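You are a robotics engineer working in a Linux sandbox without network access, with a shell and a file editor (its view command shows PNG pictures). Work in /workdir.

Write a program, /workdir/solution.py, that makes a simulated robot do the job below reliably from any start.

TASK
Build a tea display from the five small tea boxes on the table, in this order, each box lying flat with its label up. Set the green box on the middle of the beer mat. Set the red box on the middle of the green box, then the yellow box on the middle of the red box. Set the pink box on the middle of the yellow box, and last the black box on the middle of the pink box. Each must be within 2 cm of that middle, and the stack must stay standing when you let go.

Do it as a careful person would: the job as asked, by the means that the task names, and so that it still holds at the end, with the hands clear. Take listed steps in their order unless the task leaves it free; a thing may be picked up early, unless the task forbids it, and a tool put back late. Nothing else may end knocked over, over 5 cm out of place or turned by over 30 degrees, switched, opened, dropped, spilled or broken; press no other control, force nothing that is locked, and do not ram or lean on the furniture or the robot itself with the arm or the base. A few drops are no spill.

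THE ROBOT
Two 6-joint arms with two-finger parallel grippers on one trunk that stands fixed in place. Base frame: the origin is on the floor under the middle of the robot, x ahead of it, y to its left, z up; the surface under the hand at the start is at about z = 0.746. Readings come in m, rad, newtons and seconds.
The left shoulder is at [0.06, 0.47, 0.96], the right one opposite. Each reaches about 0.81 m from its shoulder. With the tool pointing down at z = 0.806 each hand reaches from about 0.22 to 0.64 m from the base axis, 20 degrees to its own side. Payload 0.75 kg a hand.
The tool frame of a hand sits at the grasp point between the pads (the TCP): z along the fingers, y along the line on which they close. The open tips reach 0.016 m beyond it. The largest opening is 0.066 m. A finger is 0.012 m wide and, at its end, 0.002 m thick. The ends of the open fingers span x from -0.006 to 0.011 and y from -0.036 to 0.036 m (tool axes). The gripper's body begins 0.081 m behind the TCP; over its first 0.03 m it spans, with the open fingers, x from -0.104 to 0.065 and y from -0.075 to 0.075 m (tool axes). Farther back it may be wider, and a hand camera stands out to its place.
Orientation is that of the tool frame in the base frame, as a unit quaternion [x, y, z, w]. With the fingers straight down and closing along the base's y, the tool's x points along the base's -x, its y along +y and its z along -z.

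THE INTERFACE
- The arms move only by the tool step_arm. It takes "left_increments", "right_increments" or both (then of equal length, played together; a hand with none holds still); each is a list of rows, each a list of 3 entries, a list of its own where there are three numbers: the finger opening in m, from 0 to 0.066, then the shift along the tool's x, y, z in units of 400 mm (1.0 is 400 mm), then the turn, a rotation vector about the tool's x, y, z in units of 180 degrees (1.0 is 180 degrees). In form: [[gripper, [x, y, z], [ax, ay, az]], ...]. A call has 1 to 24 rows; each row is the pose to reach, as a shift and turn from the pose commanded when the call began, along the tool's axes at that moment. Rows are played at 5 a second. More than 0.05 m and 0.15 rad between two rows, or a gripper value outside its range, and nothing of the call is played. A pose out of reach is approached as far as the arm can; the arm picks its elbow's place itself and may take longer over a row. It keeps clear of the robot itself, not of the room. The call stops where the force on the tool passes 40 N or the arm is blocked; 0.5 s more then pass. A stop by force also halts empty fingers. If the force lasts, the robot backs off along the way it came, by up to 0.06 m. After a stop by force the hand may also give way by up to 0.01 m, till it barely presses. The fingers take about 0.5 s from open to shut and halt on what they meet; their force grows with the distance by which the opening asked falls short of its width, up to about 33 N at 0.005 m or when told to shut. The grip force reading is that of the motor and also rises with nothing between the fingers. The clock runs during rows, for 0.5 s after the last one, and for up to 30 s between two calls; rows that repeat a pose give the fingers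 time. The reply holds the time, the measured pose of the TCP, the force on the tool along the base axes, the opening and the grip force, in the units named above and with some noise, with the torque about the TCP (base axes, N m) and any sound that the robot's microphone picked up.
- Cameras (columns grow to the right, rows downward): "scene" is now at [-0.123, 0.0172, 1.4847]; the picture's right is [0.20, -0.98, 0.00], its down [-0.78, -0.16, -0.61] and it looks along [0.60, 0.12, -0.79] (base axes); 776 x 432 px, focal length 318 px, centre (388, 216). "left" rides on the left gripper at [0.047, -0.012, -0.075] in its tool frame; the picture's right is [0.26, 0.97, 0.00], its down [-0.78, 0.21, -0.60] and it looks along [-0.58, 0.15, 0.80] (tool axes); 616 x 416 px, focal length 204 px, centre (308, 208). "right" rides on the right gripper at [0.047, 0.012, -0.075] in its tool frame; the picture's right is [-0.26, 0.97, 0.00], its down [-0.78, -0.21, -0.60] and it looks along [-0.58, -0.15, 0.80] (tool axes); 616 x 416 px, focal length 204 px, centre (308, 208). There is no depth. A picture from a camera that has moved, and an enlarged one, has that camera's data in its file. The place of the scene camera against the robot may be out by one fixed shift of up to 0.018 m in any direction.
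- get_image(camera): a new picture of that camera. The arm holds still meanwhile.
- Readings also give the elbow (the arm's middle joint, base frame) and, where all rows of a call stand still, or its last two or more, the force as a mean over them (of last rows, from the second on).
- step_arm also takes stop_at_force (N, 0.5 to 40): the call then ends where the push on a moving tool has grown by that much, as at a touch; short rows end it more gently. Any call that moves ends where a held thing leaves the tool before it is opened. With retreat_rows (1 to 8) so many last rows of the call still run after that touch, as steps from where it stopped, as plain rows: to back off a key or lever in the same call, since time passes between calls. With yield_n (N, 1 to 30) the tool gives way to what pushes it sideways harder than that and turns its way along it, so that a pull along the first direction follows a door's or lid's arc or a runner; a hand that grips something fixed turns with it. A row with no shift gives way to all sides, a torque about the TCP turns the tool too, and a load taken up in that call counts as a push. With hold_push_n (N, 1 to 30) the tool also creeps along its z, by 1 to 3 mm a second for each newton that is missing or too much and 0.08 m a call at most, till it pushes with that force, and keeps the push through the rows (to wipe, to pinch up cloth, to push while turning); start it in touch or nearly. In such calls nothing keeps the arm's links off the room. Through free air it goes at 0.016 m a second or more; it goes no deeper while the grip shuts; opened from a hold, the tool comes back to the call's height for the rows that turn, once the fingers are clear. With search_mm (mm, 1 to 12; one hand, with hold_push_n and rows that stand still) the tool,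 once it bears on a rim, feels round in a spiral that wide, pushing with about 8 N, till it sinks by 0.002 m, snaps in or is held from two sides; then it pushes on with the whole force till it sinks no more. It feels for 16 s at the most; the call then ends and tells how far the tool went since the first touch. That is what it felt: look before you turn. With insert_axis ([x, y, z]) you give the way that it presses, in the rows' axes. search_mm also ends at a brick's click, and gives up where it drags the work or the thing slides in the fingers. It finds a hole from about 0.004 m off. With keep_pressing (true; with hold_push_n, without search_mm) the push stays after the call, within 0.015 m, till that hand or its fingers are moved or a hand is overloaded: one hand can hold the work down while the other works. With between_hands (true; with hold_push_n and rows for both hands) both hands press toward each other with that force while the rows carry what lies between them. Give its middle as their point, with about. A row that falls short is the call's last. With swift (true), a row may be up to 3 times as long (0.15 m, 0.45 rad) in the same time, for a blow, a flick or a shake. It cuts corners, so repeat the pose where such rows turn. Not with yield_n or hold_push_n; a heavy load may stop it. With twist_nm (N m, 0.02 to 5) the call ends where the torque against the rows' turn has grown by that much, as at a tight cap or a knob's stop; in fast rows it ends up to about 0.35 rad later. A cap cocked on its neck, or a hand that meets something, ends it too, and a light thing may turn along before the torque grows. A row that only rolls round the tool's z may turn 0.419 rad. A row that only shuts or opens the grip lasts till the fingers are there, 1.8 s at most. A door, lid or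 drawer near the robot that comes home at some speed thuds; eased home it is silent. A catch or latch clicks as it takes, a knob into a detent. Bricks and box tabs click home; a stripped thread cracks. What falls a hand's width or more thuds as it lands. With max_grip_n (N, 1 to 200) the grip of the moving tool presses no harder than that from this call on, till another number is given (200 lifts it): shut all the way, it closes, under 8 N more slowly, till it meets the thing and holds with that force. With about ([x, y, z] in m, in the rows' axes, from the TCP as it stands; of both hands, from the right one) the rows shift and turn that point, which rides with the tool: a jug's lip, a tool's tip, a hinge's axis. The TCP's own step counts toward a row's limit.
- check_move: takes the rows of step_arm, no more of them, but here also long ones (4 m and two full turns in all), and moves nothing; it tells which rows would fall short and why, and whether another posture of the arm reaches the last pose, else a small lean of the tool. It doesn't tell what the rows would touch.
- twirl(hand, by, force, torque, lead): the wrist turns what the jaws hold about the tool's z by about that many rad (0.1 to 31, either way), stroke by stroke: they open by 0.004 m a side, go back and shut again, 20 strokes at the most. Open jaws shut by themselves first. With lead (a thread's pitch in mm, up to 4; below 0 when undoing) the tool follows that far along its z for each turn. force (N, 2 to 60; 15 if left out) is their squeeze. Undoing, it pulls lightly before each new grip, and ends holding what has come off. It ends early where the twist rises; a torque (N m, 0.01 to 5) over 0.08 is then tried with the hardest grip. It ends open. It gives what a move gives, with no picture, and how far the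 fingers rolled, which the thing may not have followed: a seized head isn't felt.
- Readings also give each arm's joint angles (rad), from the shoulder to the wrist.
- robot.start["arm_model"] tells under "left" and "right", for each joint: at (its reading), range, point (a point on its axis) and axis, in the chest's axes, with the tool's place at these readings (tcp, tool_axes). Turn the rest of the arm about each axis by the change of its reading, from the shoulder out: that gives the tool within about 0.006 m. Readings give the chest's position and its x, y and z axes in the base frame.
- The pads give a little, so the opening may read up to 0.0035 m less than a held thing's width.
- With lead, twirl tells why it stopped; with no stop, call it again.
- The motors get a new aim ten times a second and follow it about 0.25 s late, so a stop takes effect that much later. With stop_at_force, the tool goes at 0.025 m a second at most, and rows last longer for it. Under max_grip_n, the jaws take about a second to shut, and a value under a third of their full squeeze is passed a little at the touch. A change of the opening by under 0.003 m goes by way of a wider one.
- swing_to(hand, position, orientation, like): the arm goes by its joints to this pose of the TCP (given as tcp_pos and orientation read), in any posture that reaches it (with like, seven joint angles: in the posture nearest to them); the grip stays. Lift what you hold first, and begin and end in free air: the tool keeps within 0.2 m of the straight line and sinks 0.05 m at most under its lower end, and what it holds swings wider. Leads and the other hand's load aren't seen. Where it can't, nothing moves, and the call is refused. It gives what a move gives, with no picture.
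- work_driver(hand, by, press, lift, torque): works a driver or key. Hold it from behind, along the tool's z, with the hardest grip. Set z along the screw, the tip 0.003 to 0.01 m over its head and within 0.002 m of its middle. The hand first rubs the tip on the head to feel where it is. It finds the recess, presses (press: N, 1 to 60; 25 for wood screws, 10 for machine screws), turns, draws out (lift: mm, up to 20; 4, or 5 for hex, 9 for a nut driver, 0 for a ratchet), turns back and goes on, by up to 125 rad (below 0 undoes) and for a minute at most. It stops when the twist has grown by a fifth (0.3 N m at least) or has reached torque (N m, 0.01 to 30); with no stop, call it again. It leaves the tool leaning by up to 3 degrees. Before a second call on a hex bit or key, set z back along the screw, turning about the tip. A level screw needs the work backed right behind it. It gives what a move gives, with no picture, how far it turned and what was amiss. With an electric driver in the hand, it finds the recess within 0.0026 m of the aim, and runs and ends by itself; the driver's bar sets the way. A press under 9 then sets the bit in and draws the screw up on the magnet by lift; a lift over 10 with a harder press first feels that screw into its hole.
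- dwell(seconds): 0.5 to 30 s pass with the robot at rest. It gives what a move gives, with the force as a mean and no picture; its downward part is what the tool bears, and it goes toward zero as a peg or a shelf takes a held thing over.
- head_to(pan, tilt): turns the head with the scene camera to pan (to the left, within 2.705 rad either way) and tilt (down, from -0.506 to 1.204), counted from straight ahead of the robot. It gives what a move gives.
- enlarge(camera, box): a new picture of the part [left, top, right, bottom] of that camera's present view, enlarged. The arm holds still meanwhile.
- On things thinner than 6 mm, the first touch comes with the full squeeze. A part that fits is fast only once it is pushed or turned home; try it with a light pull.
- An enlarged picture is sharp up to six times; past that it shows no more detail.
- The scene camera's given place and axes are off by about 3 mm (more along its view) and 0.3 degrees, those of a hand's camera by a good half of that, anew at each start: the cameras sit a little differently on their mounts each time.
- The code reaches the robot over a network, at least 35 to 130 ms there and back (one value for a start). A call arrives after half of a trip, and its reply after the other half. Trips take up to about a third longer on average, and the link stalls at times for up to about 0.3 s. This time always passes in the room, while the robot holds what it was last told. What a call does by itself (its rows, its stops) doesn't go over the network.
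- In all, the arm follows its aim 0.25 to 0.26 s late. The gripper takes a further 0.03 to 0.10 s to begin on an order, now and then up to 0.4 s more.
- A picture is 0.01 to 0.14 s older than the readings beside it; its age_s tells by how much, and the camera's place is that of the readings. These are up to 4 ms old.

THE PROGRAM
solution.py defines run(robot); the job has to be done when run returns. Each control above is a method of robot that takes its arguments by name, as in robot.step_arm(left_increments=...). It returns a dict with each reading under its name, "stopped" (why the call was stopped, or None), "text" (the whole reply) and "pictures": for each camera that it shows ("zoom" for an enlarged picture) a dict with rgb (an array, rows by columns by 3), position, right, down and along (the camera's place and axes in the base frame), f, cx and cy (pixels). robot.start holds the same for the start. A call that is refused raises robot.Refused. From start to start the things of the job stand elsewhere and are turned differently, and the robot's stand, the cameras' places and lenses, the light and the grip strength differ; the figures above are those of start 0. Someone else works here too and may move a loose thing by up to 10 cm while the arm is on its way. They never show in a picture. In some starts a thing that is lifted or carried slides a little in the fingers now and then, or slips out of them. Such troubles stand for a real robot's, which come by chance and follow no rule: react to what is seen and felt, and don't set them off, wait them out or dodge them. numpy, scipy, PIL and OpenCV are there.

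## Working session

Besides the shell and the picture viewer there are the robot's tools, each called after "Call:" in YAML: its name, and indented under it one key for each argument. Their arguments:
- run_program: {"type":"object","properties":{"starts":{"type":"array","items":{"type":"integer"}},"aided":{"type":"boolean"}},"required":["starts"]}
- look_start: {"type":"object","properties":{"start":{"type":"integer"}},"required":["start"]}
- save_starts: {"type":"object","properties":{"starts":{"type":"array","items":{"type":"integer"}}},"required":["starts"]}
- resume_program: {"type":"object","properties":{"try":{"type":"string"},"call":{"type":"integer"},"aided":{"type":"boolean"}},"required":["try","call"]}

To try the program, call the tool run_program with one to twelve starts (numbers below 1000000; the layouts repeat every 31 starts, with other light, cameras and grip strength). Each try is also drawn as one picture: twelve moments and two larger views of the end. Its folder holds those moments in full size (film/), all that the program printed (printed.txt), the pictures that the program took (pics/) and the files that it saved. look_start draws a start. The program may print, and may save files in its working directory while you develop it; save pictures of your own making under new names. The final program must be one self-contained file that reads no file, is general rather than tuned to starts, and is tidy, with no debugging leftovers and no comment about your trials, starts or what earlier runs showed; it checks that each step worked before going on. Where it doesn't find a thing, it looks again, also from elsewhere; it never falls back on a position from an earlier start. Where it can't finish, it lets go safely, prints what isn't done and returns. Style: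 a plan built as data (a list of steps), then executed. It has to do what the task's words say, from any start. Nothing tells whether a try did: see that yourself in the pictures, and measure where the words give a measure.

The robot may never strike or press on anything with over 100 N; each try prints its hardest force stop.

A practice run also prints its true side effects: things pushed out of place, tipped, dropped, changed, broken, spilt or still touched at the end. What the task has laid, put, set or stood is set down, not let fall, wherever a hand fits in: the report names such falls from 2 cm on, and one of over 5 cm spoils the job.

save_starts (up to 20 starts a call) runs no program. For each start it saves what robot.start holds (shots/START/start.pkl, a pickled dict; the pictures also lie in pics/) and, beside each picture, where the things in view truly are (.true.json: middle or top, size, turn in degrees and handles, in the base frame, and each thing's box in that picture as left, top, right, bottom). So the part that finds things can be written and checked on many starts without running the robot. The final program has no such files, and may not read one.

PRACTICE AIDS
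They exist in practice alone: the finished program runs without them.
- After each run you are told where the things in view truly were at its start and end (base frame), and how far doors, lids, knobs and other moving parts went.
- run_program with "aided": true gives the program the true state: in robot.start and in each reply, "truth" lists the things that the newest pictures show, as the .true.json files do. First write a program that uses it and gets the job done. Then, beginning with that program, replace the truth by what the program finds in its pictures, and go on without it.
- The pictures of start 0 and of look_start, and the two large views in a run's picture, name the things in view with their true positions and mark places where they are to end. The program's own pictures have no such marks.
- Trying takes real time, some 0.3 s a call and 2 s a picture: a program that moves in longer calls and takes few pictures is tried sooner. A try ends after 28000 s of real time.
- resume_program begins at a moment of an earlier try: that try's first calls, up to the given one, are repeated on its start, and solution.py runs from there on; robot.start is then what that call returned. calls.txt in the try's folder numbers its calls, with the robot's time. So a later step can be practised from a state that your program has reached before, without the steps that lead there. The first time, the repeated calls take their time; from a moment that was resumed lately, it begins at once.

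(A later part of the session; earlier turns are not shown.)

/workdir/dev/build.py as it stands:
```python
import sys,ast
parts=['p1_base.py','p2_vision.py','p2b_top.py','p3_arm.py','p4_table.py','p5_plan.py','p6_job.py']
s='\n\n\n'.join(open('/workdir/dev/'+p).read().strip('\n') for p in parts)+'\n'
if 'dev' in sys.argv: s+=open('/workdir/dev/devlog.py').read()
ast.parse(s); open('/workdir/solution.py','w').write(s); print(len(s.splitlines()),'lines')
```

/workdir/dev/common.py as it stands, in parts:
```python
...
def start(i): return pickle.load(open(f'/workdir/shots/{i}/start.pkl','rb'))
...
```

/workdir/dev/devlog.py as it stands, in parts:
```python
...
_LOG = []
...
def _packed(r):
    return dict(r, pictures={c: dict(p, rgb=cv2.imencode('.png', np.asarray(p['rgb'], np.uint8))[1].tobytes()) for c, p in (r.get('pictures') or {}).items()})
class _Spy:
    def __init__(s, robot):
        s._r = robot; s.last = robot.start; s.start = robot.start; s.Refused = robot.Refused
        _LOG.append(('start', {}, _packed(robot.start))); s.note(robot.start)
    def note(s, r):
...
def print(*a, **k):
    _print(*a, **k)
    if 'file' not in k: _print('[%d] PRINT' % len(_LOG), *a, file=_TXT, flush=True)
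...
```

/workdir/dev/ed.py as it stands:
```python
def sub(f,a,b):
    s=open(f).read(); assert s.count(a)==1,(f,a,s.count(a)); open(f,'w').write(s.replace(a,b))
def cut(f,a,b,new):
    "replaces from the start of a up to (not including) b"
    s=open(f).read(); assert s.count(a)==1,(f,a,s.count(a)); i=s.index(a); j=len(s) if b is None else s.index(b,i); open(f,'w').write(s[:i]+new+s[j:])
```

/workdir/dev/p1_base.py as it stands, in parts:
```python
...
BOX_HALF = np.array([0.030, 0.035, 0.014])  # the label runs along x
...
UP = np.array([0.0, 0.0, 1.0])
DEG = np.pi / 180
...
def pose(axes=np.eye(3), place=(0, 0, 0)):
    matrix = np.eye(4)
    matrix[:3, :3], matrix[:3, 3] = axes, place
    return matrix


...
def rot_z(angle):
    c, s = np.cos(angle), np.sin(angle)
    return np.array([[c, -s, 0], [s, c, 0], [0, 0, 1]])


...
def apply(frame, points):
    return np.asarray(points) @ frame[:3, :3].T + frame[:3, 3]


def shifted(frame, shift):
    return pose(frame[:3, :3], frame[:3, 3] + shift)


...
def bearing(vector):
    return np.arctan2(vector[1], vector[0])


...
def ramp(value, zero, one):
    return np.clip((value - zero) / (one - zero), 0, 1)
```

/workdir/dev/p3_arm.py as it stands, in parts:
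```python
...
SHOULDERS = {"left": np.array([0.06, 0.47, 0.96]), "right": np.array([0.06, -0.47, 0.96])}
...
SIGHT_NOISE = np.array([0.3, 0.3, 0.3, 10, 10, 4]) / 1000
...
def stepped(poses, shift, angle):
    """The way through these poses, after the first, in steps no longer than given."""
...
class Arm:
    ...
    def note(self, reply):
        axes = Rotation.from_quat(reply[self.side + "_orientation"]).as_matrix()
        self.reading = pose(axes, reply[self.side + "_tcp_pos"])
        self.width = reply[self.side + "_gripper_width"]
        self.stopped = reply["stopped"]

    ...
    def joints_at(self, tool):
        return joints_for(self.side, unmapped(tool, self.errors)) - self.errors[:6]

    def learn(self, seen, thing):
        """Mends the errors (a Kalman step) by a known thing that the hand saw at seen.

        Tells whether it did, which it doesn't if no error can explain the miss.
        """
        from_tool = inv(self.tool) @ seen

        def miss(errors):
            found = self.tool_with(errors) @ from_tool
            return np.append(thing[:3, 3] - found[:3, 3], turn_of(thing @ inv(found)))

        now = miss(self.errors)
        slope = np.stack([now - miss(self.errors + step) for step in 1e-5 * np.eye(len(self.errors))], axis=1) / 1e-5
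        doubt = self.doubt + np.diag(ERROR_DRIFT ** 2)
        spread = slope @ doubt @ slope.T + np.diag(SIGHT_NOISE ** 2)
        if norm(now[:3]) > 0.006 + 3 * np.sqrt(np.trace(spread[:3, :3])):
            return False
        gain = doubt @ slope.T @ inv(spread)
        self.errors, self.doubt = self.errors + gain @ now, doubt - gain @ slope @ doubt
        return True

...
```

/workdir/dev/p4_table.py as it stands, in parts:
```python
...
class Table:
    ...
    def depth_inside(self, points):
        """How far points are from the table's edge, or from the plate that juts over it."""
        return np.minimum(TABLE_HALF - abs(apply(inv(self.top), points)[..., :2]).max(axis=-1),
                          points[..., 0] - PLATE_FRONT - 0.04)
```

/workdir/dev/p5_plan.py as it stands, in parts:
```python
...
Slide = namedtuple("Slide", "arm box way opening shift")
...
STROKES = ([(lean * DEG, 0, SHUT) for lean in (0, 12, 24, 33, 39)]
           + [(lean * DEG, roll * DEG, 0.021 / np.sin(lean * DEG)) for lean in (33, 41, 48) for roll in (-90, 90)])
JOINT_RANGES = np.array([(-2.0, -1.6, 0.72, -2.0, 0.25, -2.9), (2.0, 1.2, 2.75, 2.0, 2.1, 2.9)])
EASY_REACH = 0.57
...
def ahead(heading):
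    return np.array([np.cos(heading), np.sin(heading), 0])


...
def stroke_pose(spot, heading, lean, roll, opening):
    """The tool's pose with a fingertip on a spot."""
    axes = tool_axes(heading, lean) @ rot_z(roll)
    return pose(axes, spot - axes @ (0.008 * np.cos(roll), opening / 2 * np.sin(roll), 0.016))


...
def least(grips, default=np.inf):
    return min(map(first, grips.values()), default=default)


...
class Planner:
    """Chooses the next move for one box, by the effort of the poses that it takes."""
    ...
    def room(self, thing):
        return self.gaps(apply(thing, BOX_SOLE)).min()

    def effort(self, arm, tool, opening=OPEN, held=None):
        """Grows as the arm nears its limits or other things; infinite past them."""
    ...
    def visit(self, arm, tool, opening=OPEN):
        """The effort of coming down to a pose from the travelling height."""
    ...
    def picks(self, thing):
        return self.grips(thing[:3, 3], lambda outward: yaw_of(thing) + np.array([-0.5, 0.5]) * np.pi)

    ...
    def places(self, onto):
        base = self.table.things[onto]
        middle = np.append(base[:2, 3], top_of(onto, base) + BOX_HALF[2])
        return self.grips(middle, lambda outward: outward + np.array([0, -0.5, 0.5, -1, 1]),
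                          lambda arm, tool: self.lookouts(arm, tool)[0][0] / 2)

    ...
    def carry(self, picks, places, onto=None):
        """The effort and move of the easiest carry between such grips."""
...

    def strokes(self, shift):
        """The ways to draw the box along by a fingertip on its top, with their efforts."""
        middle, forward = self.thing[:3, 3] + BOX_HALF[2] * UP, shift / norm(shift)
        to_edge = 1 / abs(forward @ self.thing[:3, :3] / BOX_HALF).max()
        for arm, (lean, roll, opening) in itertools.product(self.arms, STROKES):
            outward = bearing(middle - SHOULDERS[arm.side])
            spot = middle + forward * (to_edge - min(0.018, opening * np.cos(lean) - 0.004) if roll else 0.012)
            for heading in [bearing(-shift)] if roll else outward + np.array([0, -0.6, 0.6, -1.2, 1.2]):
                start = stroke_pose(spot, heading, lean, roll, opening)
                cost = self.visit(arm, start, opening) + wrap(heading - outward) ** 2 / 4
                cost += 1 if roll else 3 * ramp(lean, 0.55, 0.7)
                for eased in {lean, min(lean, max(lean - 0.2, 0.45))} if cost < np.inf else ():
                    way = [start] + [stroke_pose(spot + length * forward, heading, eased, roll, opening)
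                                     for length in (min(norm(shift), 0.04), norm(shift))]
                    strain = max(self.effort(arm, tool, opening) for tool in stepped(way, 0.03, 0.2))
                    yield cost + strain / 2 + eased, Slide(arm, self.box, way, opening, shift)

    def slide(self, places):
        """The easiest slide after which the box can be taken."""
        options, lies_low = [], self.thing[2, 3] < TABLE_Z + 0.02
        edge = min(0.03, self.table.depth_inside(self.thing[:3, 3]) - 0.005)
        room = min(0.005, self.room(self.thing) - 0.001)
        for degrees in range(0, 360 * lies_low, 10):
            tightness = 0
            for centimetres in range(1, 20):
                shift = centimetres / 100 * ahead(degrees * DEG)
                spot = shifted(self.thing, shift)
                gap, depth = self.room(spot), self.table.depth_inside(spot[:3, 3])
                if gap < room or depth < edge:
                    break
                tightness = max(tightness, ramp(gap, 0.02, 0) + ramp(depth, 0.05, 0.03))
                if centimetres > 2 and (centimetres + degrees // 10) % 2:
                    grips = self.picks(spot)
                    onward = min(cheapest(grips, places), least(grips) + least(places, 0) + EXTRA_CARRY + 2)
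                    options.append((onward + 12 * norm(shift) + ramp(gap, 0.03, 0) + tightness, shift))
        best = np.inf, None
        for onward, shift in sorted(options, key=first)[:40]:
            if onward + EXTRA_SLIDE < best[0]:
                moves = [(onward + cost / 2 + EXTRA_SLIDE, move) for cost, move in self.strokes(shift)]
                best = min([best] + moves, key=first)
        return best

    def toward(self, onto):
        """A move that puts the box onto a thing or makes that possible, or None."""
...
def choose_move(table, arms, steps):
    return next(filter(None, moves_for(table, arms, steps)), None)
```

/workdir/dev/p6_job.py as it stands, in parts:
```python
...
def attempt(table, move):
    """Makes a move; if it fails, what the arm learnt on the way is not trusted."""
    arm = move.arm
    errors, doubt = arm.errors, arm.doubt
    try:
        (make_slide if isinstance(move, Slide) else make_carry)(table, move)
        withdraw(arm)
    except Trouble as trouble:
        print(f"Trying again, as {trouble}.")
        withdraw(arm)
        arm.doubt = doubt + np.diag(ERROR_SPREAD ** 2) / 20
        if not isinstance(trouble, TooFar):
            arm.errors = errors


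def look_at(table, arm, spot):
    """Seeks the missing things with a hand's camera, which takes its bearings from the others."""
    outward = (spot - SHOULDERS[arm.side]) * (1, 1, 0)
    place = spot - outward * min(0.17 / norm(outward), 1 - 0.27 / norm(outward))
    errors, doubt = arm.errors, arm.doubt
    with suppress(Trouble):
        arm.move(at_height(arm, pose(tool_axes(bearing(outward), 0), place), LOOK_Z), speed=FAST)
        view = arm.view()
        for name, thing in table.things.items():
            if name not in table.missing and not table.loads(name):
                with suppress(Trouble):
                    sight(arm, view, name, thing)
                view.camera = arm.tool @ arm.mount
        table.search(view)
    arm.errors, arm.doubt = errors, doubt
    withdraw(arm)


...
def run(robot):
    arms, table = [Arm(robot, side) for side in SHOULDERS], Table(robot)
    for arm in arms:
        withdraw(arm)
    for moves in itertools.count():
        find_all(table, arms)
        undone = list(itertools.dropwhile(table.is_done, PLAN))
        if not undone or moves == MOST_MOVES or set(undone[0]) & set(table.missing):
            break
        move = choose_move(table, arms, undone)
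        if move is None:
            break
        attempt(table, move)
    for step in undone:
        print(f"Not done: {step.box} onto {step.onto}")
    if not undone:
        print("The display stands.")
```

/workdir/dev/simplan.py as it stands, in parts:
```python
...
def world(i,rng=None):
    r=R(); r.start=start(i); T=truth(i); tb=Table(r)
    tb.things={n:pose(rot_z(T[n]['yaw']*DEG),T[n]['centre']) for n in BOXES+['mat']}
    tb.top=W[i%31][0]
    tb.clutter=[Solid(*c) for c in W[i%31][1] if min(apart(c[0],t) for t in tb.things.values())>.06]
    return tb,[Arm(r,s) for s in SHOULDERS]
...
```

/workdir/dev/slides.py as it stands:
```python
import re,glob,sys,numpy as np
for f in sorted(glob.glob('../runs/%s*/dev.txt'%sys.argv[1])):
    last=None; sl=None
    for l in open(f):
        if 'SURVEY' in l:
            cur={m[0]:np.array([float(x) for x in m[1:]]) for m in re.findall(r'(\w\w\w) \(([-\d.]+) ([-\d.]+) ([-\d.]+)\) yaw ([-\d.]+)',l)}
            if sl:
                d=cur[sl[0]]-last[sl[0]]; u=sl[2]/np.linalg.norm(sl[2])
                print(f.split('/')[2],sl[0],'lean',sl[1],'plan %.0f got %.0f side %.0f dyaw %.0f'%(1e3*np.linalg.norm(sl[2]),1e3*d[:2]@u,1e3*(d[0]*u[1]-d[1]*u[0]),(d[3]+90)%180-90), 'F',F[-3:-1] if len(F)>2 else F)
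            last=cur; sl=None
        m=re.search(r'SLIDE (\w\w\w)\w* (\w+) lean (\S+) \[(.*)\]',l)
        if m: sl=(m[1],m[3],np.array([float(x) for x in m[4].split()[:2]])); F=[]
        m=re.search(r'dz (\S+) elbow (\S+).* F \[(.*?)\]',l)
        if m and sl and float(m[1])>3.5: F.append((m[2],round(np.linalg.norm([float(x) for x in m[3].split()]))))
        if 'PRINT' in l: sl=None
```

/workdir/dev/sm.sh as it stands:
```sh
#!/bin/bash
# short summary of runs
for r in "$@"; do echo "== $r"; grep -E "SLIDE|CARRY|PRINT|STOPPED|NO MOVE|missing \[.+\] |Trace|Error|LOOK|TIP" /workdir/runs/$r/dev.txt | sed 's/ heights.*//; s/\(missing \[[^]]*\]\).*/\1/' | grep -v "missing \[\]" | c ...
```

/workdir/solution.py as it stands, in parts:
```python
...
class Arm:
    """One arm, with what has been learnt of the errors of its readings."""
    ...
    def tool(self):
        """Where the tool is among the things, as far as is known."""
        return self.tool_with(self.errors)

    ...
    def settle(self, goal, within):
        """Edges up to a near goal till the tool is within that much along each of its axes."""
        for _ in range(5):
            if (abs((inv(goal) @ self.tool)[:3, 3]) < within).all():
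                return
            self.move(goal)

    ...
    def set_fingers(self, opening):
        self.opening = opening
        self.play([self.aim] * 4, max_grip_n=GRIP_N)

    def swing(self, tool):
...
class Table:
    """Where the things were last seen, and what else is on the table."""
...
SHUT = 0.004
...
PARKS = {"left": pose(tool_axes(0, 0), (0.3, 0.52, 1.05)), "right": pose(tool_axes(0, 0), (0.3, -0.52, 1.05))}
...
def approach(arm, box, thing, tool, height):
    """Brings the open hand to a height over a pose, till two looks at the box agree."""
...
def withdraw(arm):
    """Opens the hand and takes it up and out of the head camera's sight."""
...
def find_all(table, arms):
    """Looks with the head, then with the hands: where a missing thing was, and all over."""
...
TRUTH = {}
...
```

```bash
cd /workdir/dev; python3 - <<'E'
from ed import *
sub('p6_job.py','''    errors, doubt = arm.errors, arm.doubt
    with suppress''','''    doubt = arm.doubt
    with suppress''')
sub('p6_job.py',"    arm.errors, arm.doubt = errors, doubt\n","    arm.doubt = doubt\n")
sub('p6_job.py','''    """Seeks the missing things with a hand's camera, which takes its bearings from the others."""''','''    """Looks down from a hand: the known things correct the arm's errors, and the missing ones are sought."""''')
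sub('p6_job.py','''        move = choose_move(table, arms, undone)
        if move is None:
''','''        move = choose_move(table, arms, undone)
        if move is None:  # the box may be nearer than the head makes it out to be
            for arm in arms:
                look_at(table, arm, table.things[undone[0].box][:3, 3])
            move = choose_move(table, arms, undone)
        if move is None:
''')
E
python3 build.py dev; grep -B8 -A6 LOOK ../runs/024_start35/dev.txt | grep -E "sight|LOOK" | cut -c1-120 | head -24; cat ../runs/024_start11/calls.txt | tail -4 | cut -c1-100
```

```text
1397 lines
[15]    sight green None
[15]    sight yellow share 0.96 vis 1.00 off [-35.8   8.9  -4.2] turn [ 1.1  0.4 -2.6]
[15]    sight black share 0.87 vis 1.00 off [12.3 -2.6 -9. ] turn [ 0.1  0.2 -1.9]
[15]    sight mat share 1.00 vis 1.00 off [-2.2  0.1  2.2] turn [ 0.7  0.6 -2.9]
[16] LOOK left [0.3  0.   0.75] still []
[19]    sight green share 0.94 vis 0.95 off [-15.5  17.9  -4.8] turn [ 2.7  0.7 -3.6]
[52]    sight green share 0.81 vis 0.76 off [-0.1 15.5 11.7] turn [ 1.7 -1.1  4. ]
[52]    sight yellow None
[52]    sight black share 1.00 vis 0.38 off [  4.5  -5.8 -12.6] turn [-0.3  1.  -3.2]
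[53] LOOK left [0.55 0.35 0.76] still []
[56]    sight red share 0.96 vis 1.00 off [3.7 0.7 2.2] turn [ 0.1 -0.5  0.9]
[86]    sight yellow None
[86]    sight black share 0.98 vis 0.90 off [-1.8 -0.9 -0.9] turn [-0.1 -0.3  0.4]
[87] LOOK left [0.42 0.21 0.76] still []
[90]    sight yellow share 1.00 vis 1.00 off [ 7.3 -1.7 -0.2] turn [ 0.3 -0.5  1.1]
[120]    sight yellow None
[120]    sight black share 0.98 vis 1.00 off [ 1.6  0.2 -1.9] turn [ 0.1 -0.3  1.3]
[121] LOOK left [0.36 0.36 0.76] still []
[124]    sight pink share 1.00 vis 1.00 off [-2.1  2.1  1.3] turn [0.4 0.  1.2]
[156]    sight black share 0.96 vis 0.93 off [ 1.   1.5 -0.6] turn [-0.1 -0.4  0.4]
[157] LOOK left [0.42 0.21 0.76] still []
[161]    sight black share 0.97 vis 1.00 off [1.4 1.1 0.9] turn [-0.1 -0.3 -0.2]
11 25.5 s step_arm
12 27.7 s step_arm
13 29.6 s swing_to
14 29.7 s enlarge
```

Call:
resume_program:
  try: "024_start11"
  call: 13
  aided: true

```text
start 11: the program ran to its end; ended at 30 s after 0 calls; force stops 0; side effects: none; picture: runs/025_start11/film.png
truly, at the start (base frame, m): mint packet middle [0.637, -0.085, 0.76], turned 99.0 degrees; beer mat middle [0.602, 0.081, 0.747], turned 67.0 degrees; rooibos packet middle [0.631, 0.385, 0.76], turned -172.0 degrees; linden packet middle [0.521, -0.047, 0.76], turned 126.0 degrees; jasmine packet middle [0.369, 0.22, 0.76], turned -78.0 degrees; black tea packet middle [0.358, 0.02, 0.76], turned 23.0 degrees
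truly, at the end (base frame, m): mint packet middle [0.727, -0.105, 0.76], turned 92.0 degrees; beer mat middle [0.602, 0.081, 0.747], turned 67.0 degrees; rooibos packet middle [0.631, 0.385, 0.76], turned -172.0 degrees; linden packet middle [0.521, -0.047, 0.76], turned 126.0 degrees; jasmine packet middle [0.369, 0.22, 0.76], turned -78.0 degrees; black tea packet middle [0.358, 0.02, 0.76], turned 23.0 degrees
Traceback (most recent call last):
  File "solution.py", line 1394, in run
    try: _run(_Spy(robot))
         ~~~~^^^^^^^^^^^^^
  File "solution.py", line 1289, in run
    arms, table = [Arm(robot, side) for side in SHOULDERS], Table(robot)
                   ~~~^^^^^^^^^^^^^
  File "solution.py", line 543, in __init__
    self.given_mount = inv(self.reading) @ camera_pose(robot.start["pictures"][side])
                                                       ~~~~~~~~~~~~~~~~~~~~~~~^^^^^^
KeyError: 'left'
```

```bash
cd /workdir/dev; python3 - <<'E'
from ed import *
sub('devlog.py',"        _LOG.append(('start', {}, _packed(robot.start))); s.note(robot.start)","""        if len(s.start.get('pictures') or {}) < 3:
            s.start = dict(s.start, pictures={c: robot.get_image(camera=c)['pictures'][c] for c in ('scene', 'left', 'right')})
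        _LOG.append(('start', {}, _packed(s.start))); s.note(robot.start)""")
sub('p3_arm.py',"        spread = slope @ doubt @ slope.T + np.diag(SIGHT_NOISE ** 2)\n","""        noise = SIGHT_NOISE * max(norm((inv(self.mount) @ from_tool)[:3, 3]) / 0.16, 1) ** 2
        spread = slope @ doubt @ slope.T + np.diag(noise ** 2)
""")
E
python3 build.py dev
```

```text
1400 lines
```

Call:
resume_program:
  try: "024_start11"
  call: 13
  aided: true

```text
start 11: the program ran to its end; ended at 56 s after 14 calls; force stops 0; side effects: none; picture: runs/026_start11/film.png
truly, at the start (base frame, m): mint packet middle [0.637, -0.085, 0.76], turned 99.0 degrees; beer mat middle [0.602, 0.081, 0.747], turned 67.0 degrees; rooibos packet middle [0.631, 0.385, 0.76], turned -172.0 degrees; linden packet middle [0.521, -0.047, 0.76], turned 126.0 degrees; jasmine packet middle [0.369, 0.22, 0.76], turned -78.0 degrees; black tea packet middle [0.358, 0.02, 0.76], turned 23.0 degrees
truly, at the end (base frame, m): mint packet middle [0.727, -0.105, 0.76], turned 92.0 degrees; beer mat middle [0.602, 0.081, 0.747], turned 67.0 degrees; rooibos packet middle [0.631, 0.385, 0.76], turned -172.0 degrees; linden packet middle [0.521, -0.047, 0.76], turned 126.0 degrees; jasmine packet middle [0.369, 0.22, 0.76], turned -78.0 degrees; black tea packet middle [0.358, 0.02, 0.76], turned 23.0 degrees
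Not done: green onto mat
Not done: red onto green
Not done: yellow onto red
Not done: pink onto yellow
Not done: black onto pink
```

```bash
cd /workdir/dev; grep -E "sight|LOOK|SURVEY" ../runs/026_start11/dev.txt | cut -c1-260; cat > d11.py <<'E'
from simplan import *
tb,arms=world(11)
tb.things['green']=pose(rot_z(92*DEG),(.727,-.105,.76))
print([(np.round(c.pose[:2,3],2),np.round(c.half,3)) for c in tb.clutter], tb.depth_inside(tb.things['green'][:3,3]))
P=Planner(tb,arms,'green',tb.things)
print(P.toward('mat') is not None)
a=arms[1]
for deg in (190,200,210,220):
  f=ahead(deg*DEG); to_edge = 1 / abs(f @ P.thing[:3, :3] / BOX_HALF).max()
  for lean,roll,w in STROKES[-2:]:
    spot=P.thing[:3,3]+.014*UP+f*(to_edge-min(.018,w*np.cos(lean)-.004)); s=stroke_pose(spot,bearing(-f),lean,roll,w)
    print(deg,round(lean/DEG),round(roll/DEG),np.round(a.joints_at(s),2),P.effort(a,s,w),P.visit(a,s,w))
E
python3 d11.py
```

```text
[6] SURVEY missing [] gre (0.7513 -0.1019 0.7600) yaw 92.5 tilt 0.0 | red (0.6509 0.3966 0.7600) yaw 7.4 tilt 0.0 | yel (0.5407 -0.0430 0.7600) yaw 125.7 tilt 0.0 | pin (0.3855 0.2283 0.7600) yaw 102.1 tilt 0.0 | bla (0.3738 0.0244 0.7600) yaw 23.8 tilt 0.0 | 
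[8]    sight green share 0.98 vis 1.00 off [-26.1  -6.5  -2.1] turn [-0.8  0.3  2.2]
[8]    sight red share 0.97 vis 1.00 off [-9.6 -8.4 -8. ] turn [-1.7 -0.6  0.7]
[8]    sight yellow None
[8]    sight pink None
[8]    sight black share 1.00 vis 1.00 off [ 4.9  4.3 -0.8] turn [ 0.1  0.1 -0.3]
[8]    sight mat share 1.00 vis 1.00 off [-3.1  0.7  0.9] turn [-0.1 -0.2  0.8]
[9] LOOK left [ 0.75 -0.1   0.76] still []
[11]    sight green share 0.95 vis 1.00 off [-17.1 -12.5  -1.8] turn [-0.3  0.   0.5]
[11]    sight red None
[11]    sight yellow share 0.95 vis 0.53 off [ 4.1 -1.  -6.1] turn [ 0.8 -1.2 -0.7]
[11]    sight pink None
[11]    sight black share 0.92 vis 0.57 off [  1.9   5.1 -12.2] turn [-0.3 -0.4 -0.6]
[11]    sight mat None
[12] LOOK right [ 0.75 -0.1   0.76] still []
[(array([0.9 , 0.24]), array([0.055, 0.037, 0.15 ])), (array([0.92, 0.06]), array([0.023, 0.038, 0.061]))] 0.03907775960085308
False
190 48 -90 [ 0.61  1.21  0.71 -0.66  0.53 -0.68] inf inf
190 48 90 [ 0.61  1.21  0.71 -0.66  0.53  2.46] inf inf
200 48 -90 [ 0.55  1.14  0.85 -0.44  0.36 -1.02] 1.8979747168321184 2.548172644270871
200 48 90 [ 0.55  1.14  0.85 -0.44  0.36  2.13] 1.8979747168321184 2.548172644270871
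210 48 -90 [ 0.49  1.12  0.9   0.08  0.28 -1.67] 1.8230533682482006 2.6129387433438156
210 48 90 [0.49 1.12 0.9  0.08 0.28 1.47] 1.8230533682482006 2.6129387433438156
220 48 -90 [ 0.43  1.12  0.9   0.59  0.36 -2.31] 1.539714346670633 2.152675683495086
220 48 90 [0.43 1.12 0.9  0.59 0.36 0.83] 1.539714346670633 2.152675683495086
```

```bash
cd /workdir/dev; cat >> d11.py <<'E'
for deg in (200,210,220,230):
  for L in (.03,.05,.08,.1):
    sh=L*ahead(deg*DEG); spot=shifted(P.thing,sh)
    print(deg,L,'room %.3f'%P.room(spot),'picks %.1f'%least(P.picks(spot)),[round(c,1) for c,m in P.strokes(sh)])
f=ahead(210*DEG); lean,roll,w=STROKES[-1]
for c,m in P.strokes(.08*f): print([np.round(a.joints_at(t)[[2,4]],2).tolist() for t in stepped(m.way,.03,.2)])
E
python3 d11.py | tail -20
```

```text
200 0.03 room 0.102 picks inf [np.float64(inf), np.float64(4.5), np.float64(inf), np.float64(4.5)]
200 0.05 room 0.088 picks 2.2 [np.float64(inf), np.float64(4.6), np.float64(inf), np.float64(4.6)]
200 0.08 room 0.072 picks 0.7 [np.float64(inf), np.float64(4.6), np.float64(inf), np.float64(4.6)]
200 0.1 room 0.066 picks 0.7 [np.float64(inf), np.float64(4.6), np.float64(inf), np.float64(4.6)]
210 0.03 room 0.106 picks inf [np.float64(inf), np.float64(4.4), np.float64(inf), np.float64(4.7)]
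210 0.05 room 0.095 picks 2.0 [np.float64(inf), np.float64(4.7), np.float64(inf), np.float64(4.7)]
210 0.08 room 0.085 picks 0.7 [np.float64(inf), np.float64(4.7), np.float64(inf), np.float64(4.7)]
210 0.1 room 0.083 picks 0.7 [np.float64(inf), np.float64(4.8), np.float64(inf), np.float64(4.8)]
220 0.03 room 0.111 picks inf [np.float64(4.8), np.float64(4.0), np.float64(4.8), np.float64(4.0)]
220 0.05 room 0.103 picks 2.0 [np.float64(inf), np.float64(4.1), np.float64(inf), np.float64(4.1)]
220 0.08 room 0.099 picks 0.7 [np.float64(inf), np.float64(4.1), np.float64(inf), np.float64(4.1)]
220 0.1 room 0.101 picks 0.7 [np.float64(inf), np.float64(4.2), np.float64(inf), np.float64(4.2)]
230 0.03 room 0.115 picks inf []
230 0.05 room 0.112 picks 2.2 []
230 0.08 room 0.113 picks 0.7 []
230 0.1 room 0.118 picks 0.7 []
[[1.07, 0.2], [1.22, 0.12], [1.34, 0.06], [1.46, 0.03]]
[[0.97, 0.38], [1.01, 0.48], [1.16, 0.41], [1.3, 0.34]]
[[1.07, 0.2], [1.22, 0.12], [1.34, 0.06], [1.46, 0.03]]
[[0.97, 0.38], [1.01, 0.48], [1.16, 0.41], [1.3, 0.34]]
```

```bash
cd /workdir/dev; python3 - <<'E'
from ed import *
sub('p5_plan.py','''            tightness = 0
            for centimetres in range(1, 20):
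''','''            tightness, can_start = 0, any(cost < np.inf for cost, _ in self.strokes(0.03 * ahead(degrees * DEG)))
            for centimetres in range(1, 20 * can_start):
''')
E
python3 build.py dev; python3 d11.py | sed -n 2p
```

```text
1400 lines
False
```

Call:
resume_program:
  try: "024_start11"
  call: 13
  aided: true

```text
start 11: the program ran to its end; ended at 59 s after 14 calls; force stops 0; side effects: none; picture: runs/027_start11/film.png
truly, at the start (base frame, m): mint packet middle [0.637, -0.085, 0.76], turned 99.0 degrees; beer mat middle [0.602, 0.081, 0.747], turned 67.0 degrees; rooibos packet middle [0.631, 0.385, 0.76], turned -172.0 degrees; linden packet middle [0.521, -0.047, 0.76], turned 126.0 degrees; jasmine packet middle [0.369, 0.22, 0.76], turned -78.0 degrees; black tea packet middle [0.358, 0.02, 0.76], turned 23.0 degrees
truly, at the end (base frame, m): mint packet middle [0.727, -0.105, 0.76], turned 92.0 degrees; beer mat middle [0.602, 0.081, 0.747], turned 67.0 degrees; rooibos packet middle [0.631, 0.385, 0.76], turned -172.0 degrees; linden packet middle [0.521, -0.047, 0.76], turned 126.0 degrees; jasmine packet middle [0.369, 0.22, 0.76], turned -78.0 degrees; black tea packet middle [0.358, 0.02, 0.76], turned 23.0 degrees
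Not done: green onto mat
Not done: red onto green
Not done: yellow onto red
Not done: pink onto yellow
Not done: black onto pink
```

```bash
cd /workdir/dev; cat > d11.py <<'E'
from simplan import *
tb,arms=world(11)
tb.things['green']=pose(rot_z(92*DEG),(.727,-.105,.76))
P=Planner(tb,arms,'green',tb.things); pl=P.places('mat')
print(len(pl),least(pl)); print(P.slide(pl)[0], P.carry(P.picks(P.thing),pl,'mat')[0])
print([(d,round(min([c for c,_ in P.strokes(.03*ahead(d*DEG))]+[99]),1),round(tb.depth_inside(P.thing[:3,3]+.03*ahead(d*DEG)),3)) for d in range(180,250,10)])
E
python3 d11.py; sed -n '/def slide/,/return best/p' p5_plan.py
```

```text
3 0.5775463520751468
inf inf
[(180, 99, np.float64(0.039)), (190, 99, np.float64(0.034)), (200, np.float64(4.5), np.float64(0.029)), (210, np.float64(4.4), np.float64(0.024)), (220, np.float64(4.0), np.float64(0.02)), (230, 99, np.float64(0.016)), (240, 99, np.float64(0.013))]
    def slide(self, places):
        """The easiest slide after which the box can be taken."""
        options, lies_low = [], self.thing[2, 3] < TABLE_Z + 0.02
        edge = min(0.03, self.table.depth_inside(self.thing[:3, 3]) - 0.005)
        room = min(0.005, self.room(self.thing) - 0.001)
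        for degrees in range(0, 360 * lies_low, 10):
            tightness, can_start = 0, any(cost < np.inf for cost, _ in self.strokes(0.03 * ahead(degrees * DEG)))
            for centimetres in range(1, 20 * can_start):
                shift = centimetres / 100 * ahead(degrees * DEG)
                spot = shifted(self.thing, shift)
                gap, depth = self.room(spot), self.table.depth_inside(spot[:3, 3])
                if gap < room or depth < edge:
                    break
                tightness = max(tightness, ramp(gap, 0.02, 0) + ramp(depth, 0.05, 0.03))
                if centimetres > 2 and (centimetres + degrees // 10) % 2:
                    grips = self.picks(spot)
                    onward = min(cheapest(grips, places), least(grips) + least(places, 0) + EXTRA_CARRY + 2)
                    options.append((onward + 12 * norm(shift) + ramp(gap, 0.03, 0) + tightness, shift))
        best = np.inf, None
        for onward, shift in sorted(options, key=first)[:40]:
            if onward + EXTRA_SLIDE < best[0]:
                moves = [(onward + cost / 2 + EXTRA_SLIDE, move) for cost, move in self.strokes(shift)]
                best = min([best] + moves, key=first)
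        return best
```

```bash
cd /workdir/dev; python3 - <<'E'
from ed import *
cut('p5_plan.py','    def strokes(self','    def slide','''    def to_edge(self, spot, direction):
        """How far it is from a spot on the box to its edge."""
        place, along = apply(inv(self.thing), spot)[:2], direction @ self.thing[:3, :2]
        return ((BOX_HALF[:2] - np.sign(along) * place) / (abs(along) + 1e-9)).min()

    def strokes(self, shift):
        """The ways to draw the box along by a fingertip on its top, with their efforts."""
        middle, forward = self.thing[:3, 3] + BOX_HALF[2] * UP, shift / norm(shift)
        arms = [arm for arm in self.arms if norm(middle - SHOULDERS[arm.side]) < 0.85]
        for arm, (lean, roll, opening), swerve in itertools.product(arms, STROKES, SWERVES):
            heading, spot = bearing(middle - SHOULDERS[arm.side]) + swerve, middle + 0.012 * forward
            if roll:
                back = -ahead(heading)
                spot = middle + back * (self.to_edge(middle, back) - min(0.018, opening * np.cos(lean) - 0.004))
                if back @ forward < 0.5 or self.to_edge(spot, forward) < 0.0145:  # it would tip
                    continue
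            start = stroke_pose(spot, heading, lean, roll, opening)
            cost = self.visit(arm, start, opening) + swerve ** 2 / 4 + (1 if roll else 3 * ramp(lean, 0.55, 0.7))
            for eased in {lean, min(lean, max(lean - 0.2, 0.45))} if cost < np.inf else ():
                way = [start] + [stroke_pose(spot + length * forward, heading, eased, roll, opening)
                                 for length in (min(norm(shift), 0.04), norm(shift))]
                strain = max(self.effort(arm, tool, opening) for tool in stepped(way, 0.04, 0.3))
                if strain < np.inf:
                    yield cost + strain / 2 + eased, Slide(arm, self.box, way, opening, shift)

''')
sub('p5_plan.py',"JOINT_RANGES =","SWERVES = (0, -0.3, 0.3, -0.7, 0.7, -1.2, 1.2)\nJOINT_RANGES =")
sub('p5_plan.py',"any(cost < np.inf for cost, _ in self.strokes(0.03 * ahead(degrees * DEG)))","any(self.strokes(0.03 * ahead(degrees * DEG)))")
E
python3 build.py dev; export OMP_NUM_THREADS=1; time python3 d11.py
```

```text
1409 lines
3 0.5775463520751468
14.281487486408887 inf
[(180, np.float64(4.1), np.float64(0.039)), (190, np.float64(4.1), np.float64(0.034)), (200, np.float64(4.0), np.float64(0.029)), (210, np.float64(4.0), np.float64(0.024)), (220, np.float64(4.1), np.float64(0.02)), (230, np.float64(4.5), np.float64(0.016)), (240, np.float64(4.5), np.float64(0.013))]
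real	0m1.693s
user	0m1.525s
sys	0m0.120s
```

Call:
resume_program:
  try: "024_start11"
  call: 13
  aided: true

```text
start 11: the program ran to its end; ended at 461 s after 247 calls; force stops 1, the hardest at 40 N; side effects: none; picture: runs/028_start11/film.png
truly, at the start (base frame, m): mint packet middle [0.637, -0.085, 0.76], turned 99.0 degrees; beer mat middle [0.602, 0.081, 0.747], turned 67.0 degrees; rooibos packet middle [0.631, 0.385, 0.76], turned -172.0 degrees; linden packet middle [0.521, -0.047, 0.76], turned 126.0 degrees; jasmine packet middle [0.369, 0.22, 0.76], turned -78.0 degrees; black tea packet middle [0.358, 0.02, 0.76], turned 23.0 degrees
truly, at the end (base frame, m): mint packet middle [0.604, 0.079, 0.762], turned -126.0 degrees; beer mat middle [0.605, 0.079, 0.747], turned 67.0 degrees; rooibos packet middle [0.603, 0.078, 0.79], turned -124.0 degrees; linden packet middle [0.604, 0.077, 0.818], turned 56.0 degrees; jasmine packet middle [0.604, 0.077, 0.846], turned -123.0 degrees; black tea packet middle [0.603, 0.077, 0.874], turned 56.0 degrees
The display stands.
```

```bash
cd /workdir/dev; ./sm.sh 028_start11; sed -n '/SLIDE/,/SURVEY/p' ../runs/028_start11/dev.txt | cut -c1-190 | head -30
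```

```text
== 028_start11
[6] NO MOVE [Step(box='green', onto='mat'), Step(box='red', onto='green'), Step(box='yellow', onto='red'), Step(box='pink', onto='yellow'), 
[9] LOOK left [ 0.75 -0.1   0.76] still []
[12] LOOK right [ 0.75 -0.1   0.76] still []
[12] SLIDE green right lean 48 [-0.122  0.044  0.   ] w 0.028 to 37
[27] STOPPED step_arm stopped in row 6 (right hand): the force on the tool passed its limit at 40 N (the readings are from after the stop); 
[35] SLIDE green right lean 48 [-0.09  0.    0.  ] w 0.028 to 37
[51] SLIDE green right lean 33 [-0.05  0.    0.  ] w 0.039 to 26
[67] CARRY green right lean 38 onto None [0.485 0.048 0.769]
[88] CARRY green left lean 30 onto mat [0.617 0.091 0.772]
[110] CARRY red left lean 30 onto green [0.617 0.09  0.8  ]
[133] SLIDE yellow right lean 33 [-0.065  0.113  0.   ] w 0.004 to 33
[148] CARRY yellow left lean 30 onto red [0.617 0.089 0.828]
[170] SLIDE pink left lean 0 [0.07 0.   0.  ] w 0.004 to 0
[185] CARRY pink left lean 30 onto yellow [0.618 0.088 0.856]
[207] SLIDE black left lean 0 [0.047 0.017 0.   ] w 0.004 to 0
[222] CARRY black left lean 30 onto pink [0.619 0.088 0.884]
[245] PRINT The display stands.
[12] SLIDE green right lean 48 [-0.122  0.044  0.   ] w 0.028 to 37
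[14]   move r t 65.5 [ 0.679 -0.14   0.96 ] err mm [-1.1  2.3  0.3] deg [ 0.1 -0.2 -0.1] dz -1.9 elbow 1.10 lag [-2  4 23  3 -4 -1] F [-21 -12   1] w 0.0657
[15]   move r t 67.4 [ 0.679 -0.14   0.856] err mm [ 0.4 -2.5 -1.5] deg [ 0.3  0.2 -0.1] dz 2.8 elbow 1.20 lag [ -2   1   5 -15   5  13] F [2 1 6] w 0.0657
[16]    sight green share 0.94 vis 1.00 off [ 1.7 -2.3 -0.7] turn [ 0.9  0.  -0. ]
[17]   move r t 70.5 [ 0.711 -0.123  0.811] err mm [-0.4  4.8  3. ] deg [-0.5 -0.3 -0. ] dz -5.6 elbow 0.91 lag [ 2  8 12  4  0 -6] F [-25 -15   5] w 0.0657
[18]    sight green share 0.93 vis 1.00 off [0.1 0.5 0.7] turn [ 0.7  0.5 -0.1]
[19]   move r t 71.5 [ 0.711 -0.123  0.801] err mm [ 1.1 -2.2  0.5] deg [ 0.2 -0.1  0.3] dz 1.3 elbow 0.89 lag [  0   7  12  23   9 -21] F [-23 -14   5] w 0.0657
[20]    sight green share 0.93 vis 0.98 off [-0.   0.  -0.1] turn [ 0.2  0.1 -0.1]
[22]   move r t 75.9 [ 0.711 -0.123  0.779] err mm [  1.1 -17.2  -7.9] deg [ 1.9  0.1 -0.3] dz 18.1 elbow 0.89 lag [ -4 -12   2  10  -2 -15] F [-18 -11  13] w 0.027
[23]   move r t 77.5 [ 0.711 -0.123  0.779] err mm [  1.1 -17.   -6.9] deg [ 1.8 -0.2  0.6] dz 17.2 elbow 0.88 lag [ -7 -29  -9  15  -7 -23] F [-15 -10  18] w 0.0263
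[24]   move r t 79.0 [ 0.711 -0.123  0.779] err mm [  0.7 -16.8  -6.4] deg [1.8 0.2 0.2] dz 16.8 elbow 0.88 lag [ -7 -44 -23   0 -10  -6] F [-9 -7 22] w 0.026
[25]   move r t 80.4 [ 0.711 -0.123  0.779] err mm [ -1.8 -16.1  -6.5] deg [ 1.8 -0.  -0.7] dz 16.3 elbow 0.88 lag [ -4 -59 -32 -11 -16   1] F [14  8 26] w 0.0247
[26]   move r t 81.8 [ 0.711 -0.123  0.779] err mm [ -1.7 -15.8  -6.3] deg [ 1.9 -0.2 -0.3] dz 15.9 elbow 0.88 lag [  5 -75 -40  -6 -25 -12] F [ 5  3 30] w 0.0247
[27] STOPPED step_arm stopped in row 6 (right hand): the force on the tool passed its limit at 40 N (the readings are from after the stop); the commanded pose is now the measured one
[28]   move r t 85.1 [ 0.711 -0.123  0.769] err mm [ -1.7 -25.9 -12.2] deg [ 3.  -0.2 -0.1] dz 27.4 elbow 0.88 lag [  5 -57   1   2 -17  -5] F [-14  -8  17] w 0.027
[30]   move r t 91.6 [ 0.59  -0.079  0.773] err mm [3.2 2.5 2.8] deg [-0.5  0.5 -0.1] dz -3.7 elbow 1.25 lag [-7 26 -7 -2  9 -4] F [17 13 -7] w 0.0287
[31]   move r t 93.5 [ 0.591 -0.082  0.805] err mm [-2.   6.   1.3] deg [-0.7  0.1 -0.3] dz -4.6 elbow 1.26 lag [-2 26  4 -6 -2  6] F [13 12 -9] w 0.0288
[32]   move r t 96.1 [ 0.591 -0.082  0.96 ] err mm [1.2 4.6 2.1] deg [-0.8  0.3 -0.3] dz -4.4 elbow 1.09 lag [ 2 24 18 -7  2  3] F [ 2  2 -8] w 0.0659
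[35] SURVEY missing [] gre (0.7581 -0.1011 0.7600) yaw 90.2 tilt 0.0 | red (0.6526 0.3967 0.7600) yaw 7.6 tilt 0.0 | yel (0.5393 -0.0412 0.7600) yaw 125.0 tilt 0.0 | pin (0.3854 0.2278 0.760
[35] SLIDE green right lean 48 [-0.09  0.    0.  ] w 0.028 to 37
[37]   move r t 109.6 [ 0.698 -0.162  0.96 ] err mm [-0.7  1.   0.5] deg [-0.2 -0.1  0. ] dz -1.0 elbow 0.96 lag [-3  9 10 -4  4  5] F [-25  -9  -2] w 0.0659
[38]   move r t 111.6 [ 0.698 -0.162  0.856] err mm [ 0.5 -4.6  0.8] deg [ 0.4  0.1 -0.3] dz 2.9 elbow 1.06 lag [  5  17 -17 -13  11  13] F [3 1 5] w 0.0659
[39]    sight green share 0.97 vis 1.00 off [-0.4  0.3 -0.3] turn [-0.3 -0.7 -0.1]
[40]   move r t 114.7 [ 0.723 -0.136  0.811] err mm [ 0.1  0.4 -0.2] deg [-0.1  0.2 -0.2] dz -0.2 elbow 0.78 lag [-3  8 12 -2 -1 -3] F [-27 -11   7] w 0.0659
[41]    sight green share 0.93 vis 0.98 off [0.3 0.3 0.3] turn [ 0.  -0.4  0.1]
[42]   move r t 116.0 [ 0.723 -0.136  0.801] err mm [ 1.2 -1.1  0.9] deg [ 0.1 -0.1 -0.3] dz 0.2 elbow 0.75 lag [ 1 14 -1 -6 17  3] F [-25 -10   8] w 0.0659
[43]    sight green share 0.88 vis 0.99 off [-0.2  0.1  0.1] turn [ 0.2 -0.1  0.1]
[45]   move r t 120.5 [ 0.723 -0.136  0.779] err mm [-1.2 -0.8  0. ] deg [ 0.1 -0.1  0. ] dz 0.6 elbow 0.75 lag [-2 10 -2 -6  5  4] F [ 1 -1  5] w 0.0287
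[46]   move r t 122.1 [ 0.723 -0.136  0.769] err mm [ 1.  -5.7 -2.3] deg [ 0.8  0.1 -0.2] dz 5.7 elbow 0.74 lag [ 2  4  4  5  2 -8] F [0 0 6] w 0.0283
[47]   move r t 126.1 [ 0.634 -0.135  0.773] err mm [ 1.9 -5.8 -3. ] deg [ 0.7  0.1 -0. ] dz 5.9 elbow 1.21 lag [-6 46 -3  3  4 -2] F [22 10 -7] w 0.0283
```

```bash
cd /workdir/dev; python3 slides.py 028; cat > exp8.py <<'E'

def _run(robot):
    arms, table = [Arm(robot, side) for side in SHOULDERS], Table(robot)
    for arm in arms: arm.swing(PARKS[arm.side])
    find_all(table,arms); arm=arms[0]; box='green'
    def tr(): return np.array(TRUTH[box]['centre'])
    for k,inset in enumerate((.014,.014,.011,.011,.008,.008,.005,.005)):
        thing=table.things[box]; f=thing[:3,0]*np.sign(thing[1,0])*(1 if k%2 else -1)
        h=bearing(thing[:3,3]-SHOULDERS[arm.side])
        start=stroke_pose(thing[:3,3]+BOX_HALF[2]*UP+f*(.03-inset),h,15*DEG,0,SHUT)
        approach(arm,box,thing,start,0.012); arm.set_fingers(SHUT)
        arm.settle(shifted(start,.005*UP),.001)
        arm.move(shifted(start,-.005*UP)); p0=tr(); t0=arm.tool[:3,3]; out=[]
        for s in (.006,.012):
            arm.move(shifted(start,-.005*UP+f*s)); out.append('%.0f/%.0f rise %.1f'%(1e3*(tr()-p0)@f,1e3*(arm.tool[:3,3]-t0)@f,1e3*(tr()[2]-.76)))
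        print(inset,'%.1f'%(1e3*(t0-start[:3,3])@f),out)
        withdraw(arm); find_all(table,arms)
E
python3 build.py dev; cat exp8.py >> ../solution.py
```

```text
028_start11 gre lean 48 plan 130 got -6 side 3 dyaw -2 F [('0.88', 31), ('0.88', 31)]
028_start11 gre lean 48 plan 90 got 77 side 1 dyaw -2 F [('0.74', 6), ('1.21', 25)]
028_start11 gre lean 33 plan 50 got 45 side -0 dyaw -3 F [('1.10', 7), ('1.23', 24)]
028_start11 yel lean 33 plan 130 got 128 side 3 dyaw 0 F [('1.26', 15), ('0.97', 26)]
028_start11 pin lean 0 plan 70 got 68 side 2 dyaw 0 F [('1.83', 17), ('1.56', 27)]
028_start11 bla lean 0 plan 50 got 44 side 4 dyaw -0 F [('1.06', 12), ('0.92', 29)]
1409 lines
```

Call:
run_program:
  starts: [4]
  aided: true

```text
start 4: the program ran to its end; ended at 21 s after 8 calls; force stops 0; side effects: none; picture: runs/029_start4/film.png
truly, at the start (base frame, m): mint packet middle [0.586, 0.091, 0.76], turned -83.0 degrees; beer mat middle [0.398, 0.218, 0.747], turned -1.0 degrees; rooibos packet middle [0.544, 0.347, 0.76], turned 83.0 degrees; linden packet middle [0.354, -0.078, 0.76], turned 45.0 degrees; jasmine packet middle [0.354, 0.362, 0.76], turned 58.0 degrees; black tea packet middle [0.266, 0.216, 0.76], turned -27.0 degrees; table menu middle [0.77, 0.276, 0.816], turned -90.0 degrees
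truly, at the end (base frame, m): mint packet middle [0.586, 0.091, 0.76], turned -83.0 degrees; beer mat middle [0.398, 0.218, 0.747], turned -1.0 degrees; rooibos packet middle [0.544, 0.347, 0.76], turned 83.0 degrees; linden packet middle [0.354, -0.078, 0.76], turned 45.0 degrees; jasmine packet middle [0.354, 0.362, 0.76], turned 58.0 degrees; black tea packet middle [0.266, 0.216, 0.76], turned -27.0 degrees; pepper pot middle [0.79, 0.106, 0.785], turned 90.0 degrees; salt cellar middle [0.79, 0.156, 0.785], turned 90.0 degrees; table menu middle [0.77, 0.276, 0.816], turned -90.0 degrees
Traceback (most recent call last):
  File "solution.py", line 1406, in run
    try: _run(_Spy(robot))
         ~~~~^^^^^^^^^^^^^
  File "solution.py", line 1420, in _run
    approach(arm,box,thing,start,0.012); arm.set_fingers(SHUT)
    ~~~~~~~~^^^^^^^^^^^^^^^^^^^^^^^^^^^
  File "solution.py", line 1141, in approach
    check_reach(arm, tool)
    ~~~~~~~~~~~^^^^^^^^^^^
  File "solution.py", line 1131, in check_reach
    raise TooFar(f"it is too far for the {arm.side} arm")
<run_path>.TooFar: it is too far for the left arm
```

```bash
cd /workdir/dev; sed -i "s/box='green'/box='red'/; s/h,15\*DEG/h,12*DEG/" exp8.py; python3 build.py dev; cat exp8.py >> ../solution.py
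```

```text
1409 lines
```

Call:
run_program:
  starts: [4]
  aided: true

```text
start 4: the program ran to its end; ended at 23 s after 10 calls; force stops 0; side effects: none; picture: runs/030_start4/film.png
truly, at the start (base frame, m): mint packet middle [0.586, 0.091, 0.76], turned -83.0 degrees; beer mat middle [0.398, 0.218, 0.747], turned -1.0 degrees; rooibos packet middle [0.544, 0.347, 0.76], turned 83.0 degrees; linden packet middle [0.354, -0.078, 0.76], turned 45.0 degrees; jasmine packet middle [0.354, 0.362, 0.76], turned 58.0 degrees; black tea packet middle [0.266, 0.216, 0.76], turned -27.0 degrees; table menu middle [0.77, 0.276, 0.816], turned -90.0 degrees
truly, at the end (base frame, m): mint packet middle [0.586, 0.091, 0.76], turned -83.0 degrees; beer mat middle [0.398, 0.218, 0.747], turned -1.0 degrees; rooibos packet middle [0.465, 0.305, 0.76], turned 90.0 degrees; linden packet middle [0.354, -0.078, 0.76], turned 45.0 degrees; jasmine packet middle [0.354, 0.362, 0.76], turned 58.0 degrees; black tea packet middle [0.266, 0.216, 0.76], turned -27.0 degrees; table menu middle [0.77, 0.276, 0.816], turned -90.0 degrees; salt cellar middle [0.79, 0.156, 0.785], turned 90.0 degrees; pepper pot middle [0.79, 0.106, 0.785], turned 90.0 degrees
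 in run
    try: _run(_Spy(robot))
         ~~~~^^^^^^^^^^^^^
  File "solution.py", line 1420, in _run
    approach(arm,box,thing,start,0.012); arm.set_fingers(SHUT)
    ~~~~~~~~^^^^^^^^^^^^^^^^^^^^^^^^^^^
  File "solution.py", line 1143, in approach
    sight(arm, arm.view(), box, thing)
    ~~~~~^^^^^^^^^^^^^^^^^^^^^^^^^^^^^
  File "solution.py", line 1376, in sight
    try: return _sight(arm, view, name, thing)
                ~~~~~~^^^^^^^^^^^^^^^^^^^^^^^^
  File "solution.py", line 1124, in sight
    raise Trouble(f"{name} is not where it was")
<run_path>.Trouble: red is not where it was
```

```bash
cd /workdir/dev; python3 - <<'E'
from ed import *
sub('exp8.py',"        approach(arm,box,thing,start,0.012); arm.set_fingers(SHUT)\n","""        e=arm.errors,arm.doubt
        try: approach(arm,box,thing,start,0.012)
        except Trouble: withdraw(arm); arm.errors,arm.doubt=e; find_all(table,arms); continue
        arm.set_fingers(SHUT)
""")
sub('exp8.py',"(.014,.014,","(.014,.014,.014,")
E
python3 build.py dev; cat exp8.py >> ../solution.py
```

```text
1409 lines
```

Call:
run_program:
  starts: [4]
  aided: true

```text
start 4: the program ran to its end; ended at 246 s after 160 calls; force stops 0; side effects: none; picture: runs/031_start4/film.png
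truly, at the start (base frame, m): mint packet middle [0.586, 0.091, 0.76], turned -83.0 degrees; beer mat middle [0.398, 0.218, 0.747], turned -1.0 degrees; rooibos packet middle [0.544, 0.347, 0.76], turned 83.0 degrees; linden packet middle [0.354, -0.078, 0.76], turned 45.0 degrees; jasmine packet middle [0.354, 0.362, 0.76], turned 58.0 degrees; black tea packet middle [0.266, 0.216, 0.76], turned -27.0 degrees; table menu middle [0.77, 0.276, 0.816], turned -90.0 degrees
truly, at the end (base frame, m): mint packet middle [0.586, 0.091, 0.76], turned -83.0 degrees; beer mat middle [0.398, 0.218, 0.747], turned -1.0 degrees; rooibos packet middle [0.56, 0.325, 0.76], turned 74.0 degrees; linden packet middle [0.354, -0.078, 0.76], turned 45.0 degrees; jasmine packet middle [0.354, 0.362, 0.76], turned 58.0 degrees; black tea packet middle [0.266, 0.216, 0.76], turned -27.0 degrees
0.014 -0.9 ['1/1 rise 0.0', '8/8 rise 0.0']
0.014 -0.3 ['0/0 rise 0.0', '5/6 rise 0.0']
0.014 -0.0 ['-0/0 rise 0.0', '8/8 rise 0.0']
0.011 0.7 ['0/1 rise 0.0', '1/3 rise 0.0']
0.011 -0.8 ['3/3 rise 0.0', '9/8 rise 0.0']
0.008 0.2 ['0/1 rise 0.0', '2/3 rise 1.0']
0.008 -0.3 ['3/3 rise 0.0', '8/8 rise 0.0']
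0.005 -0.3 ['0/0 rise 0.0', '20/21 rise 19.0']
0.005 -0.4 ['1/2 rise 1.0', '15/20 rise 19.0']
```

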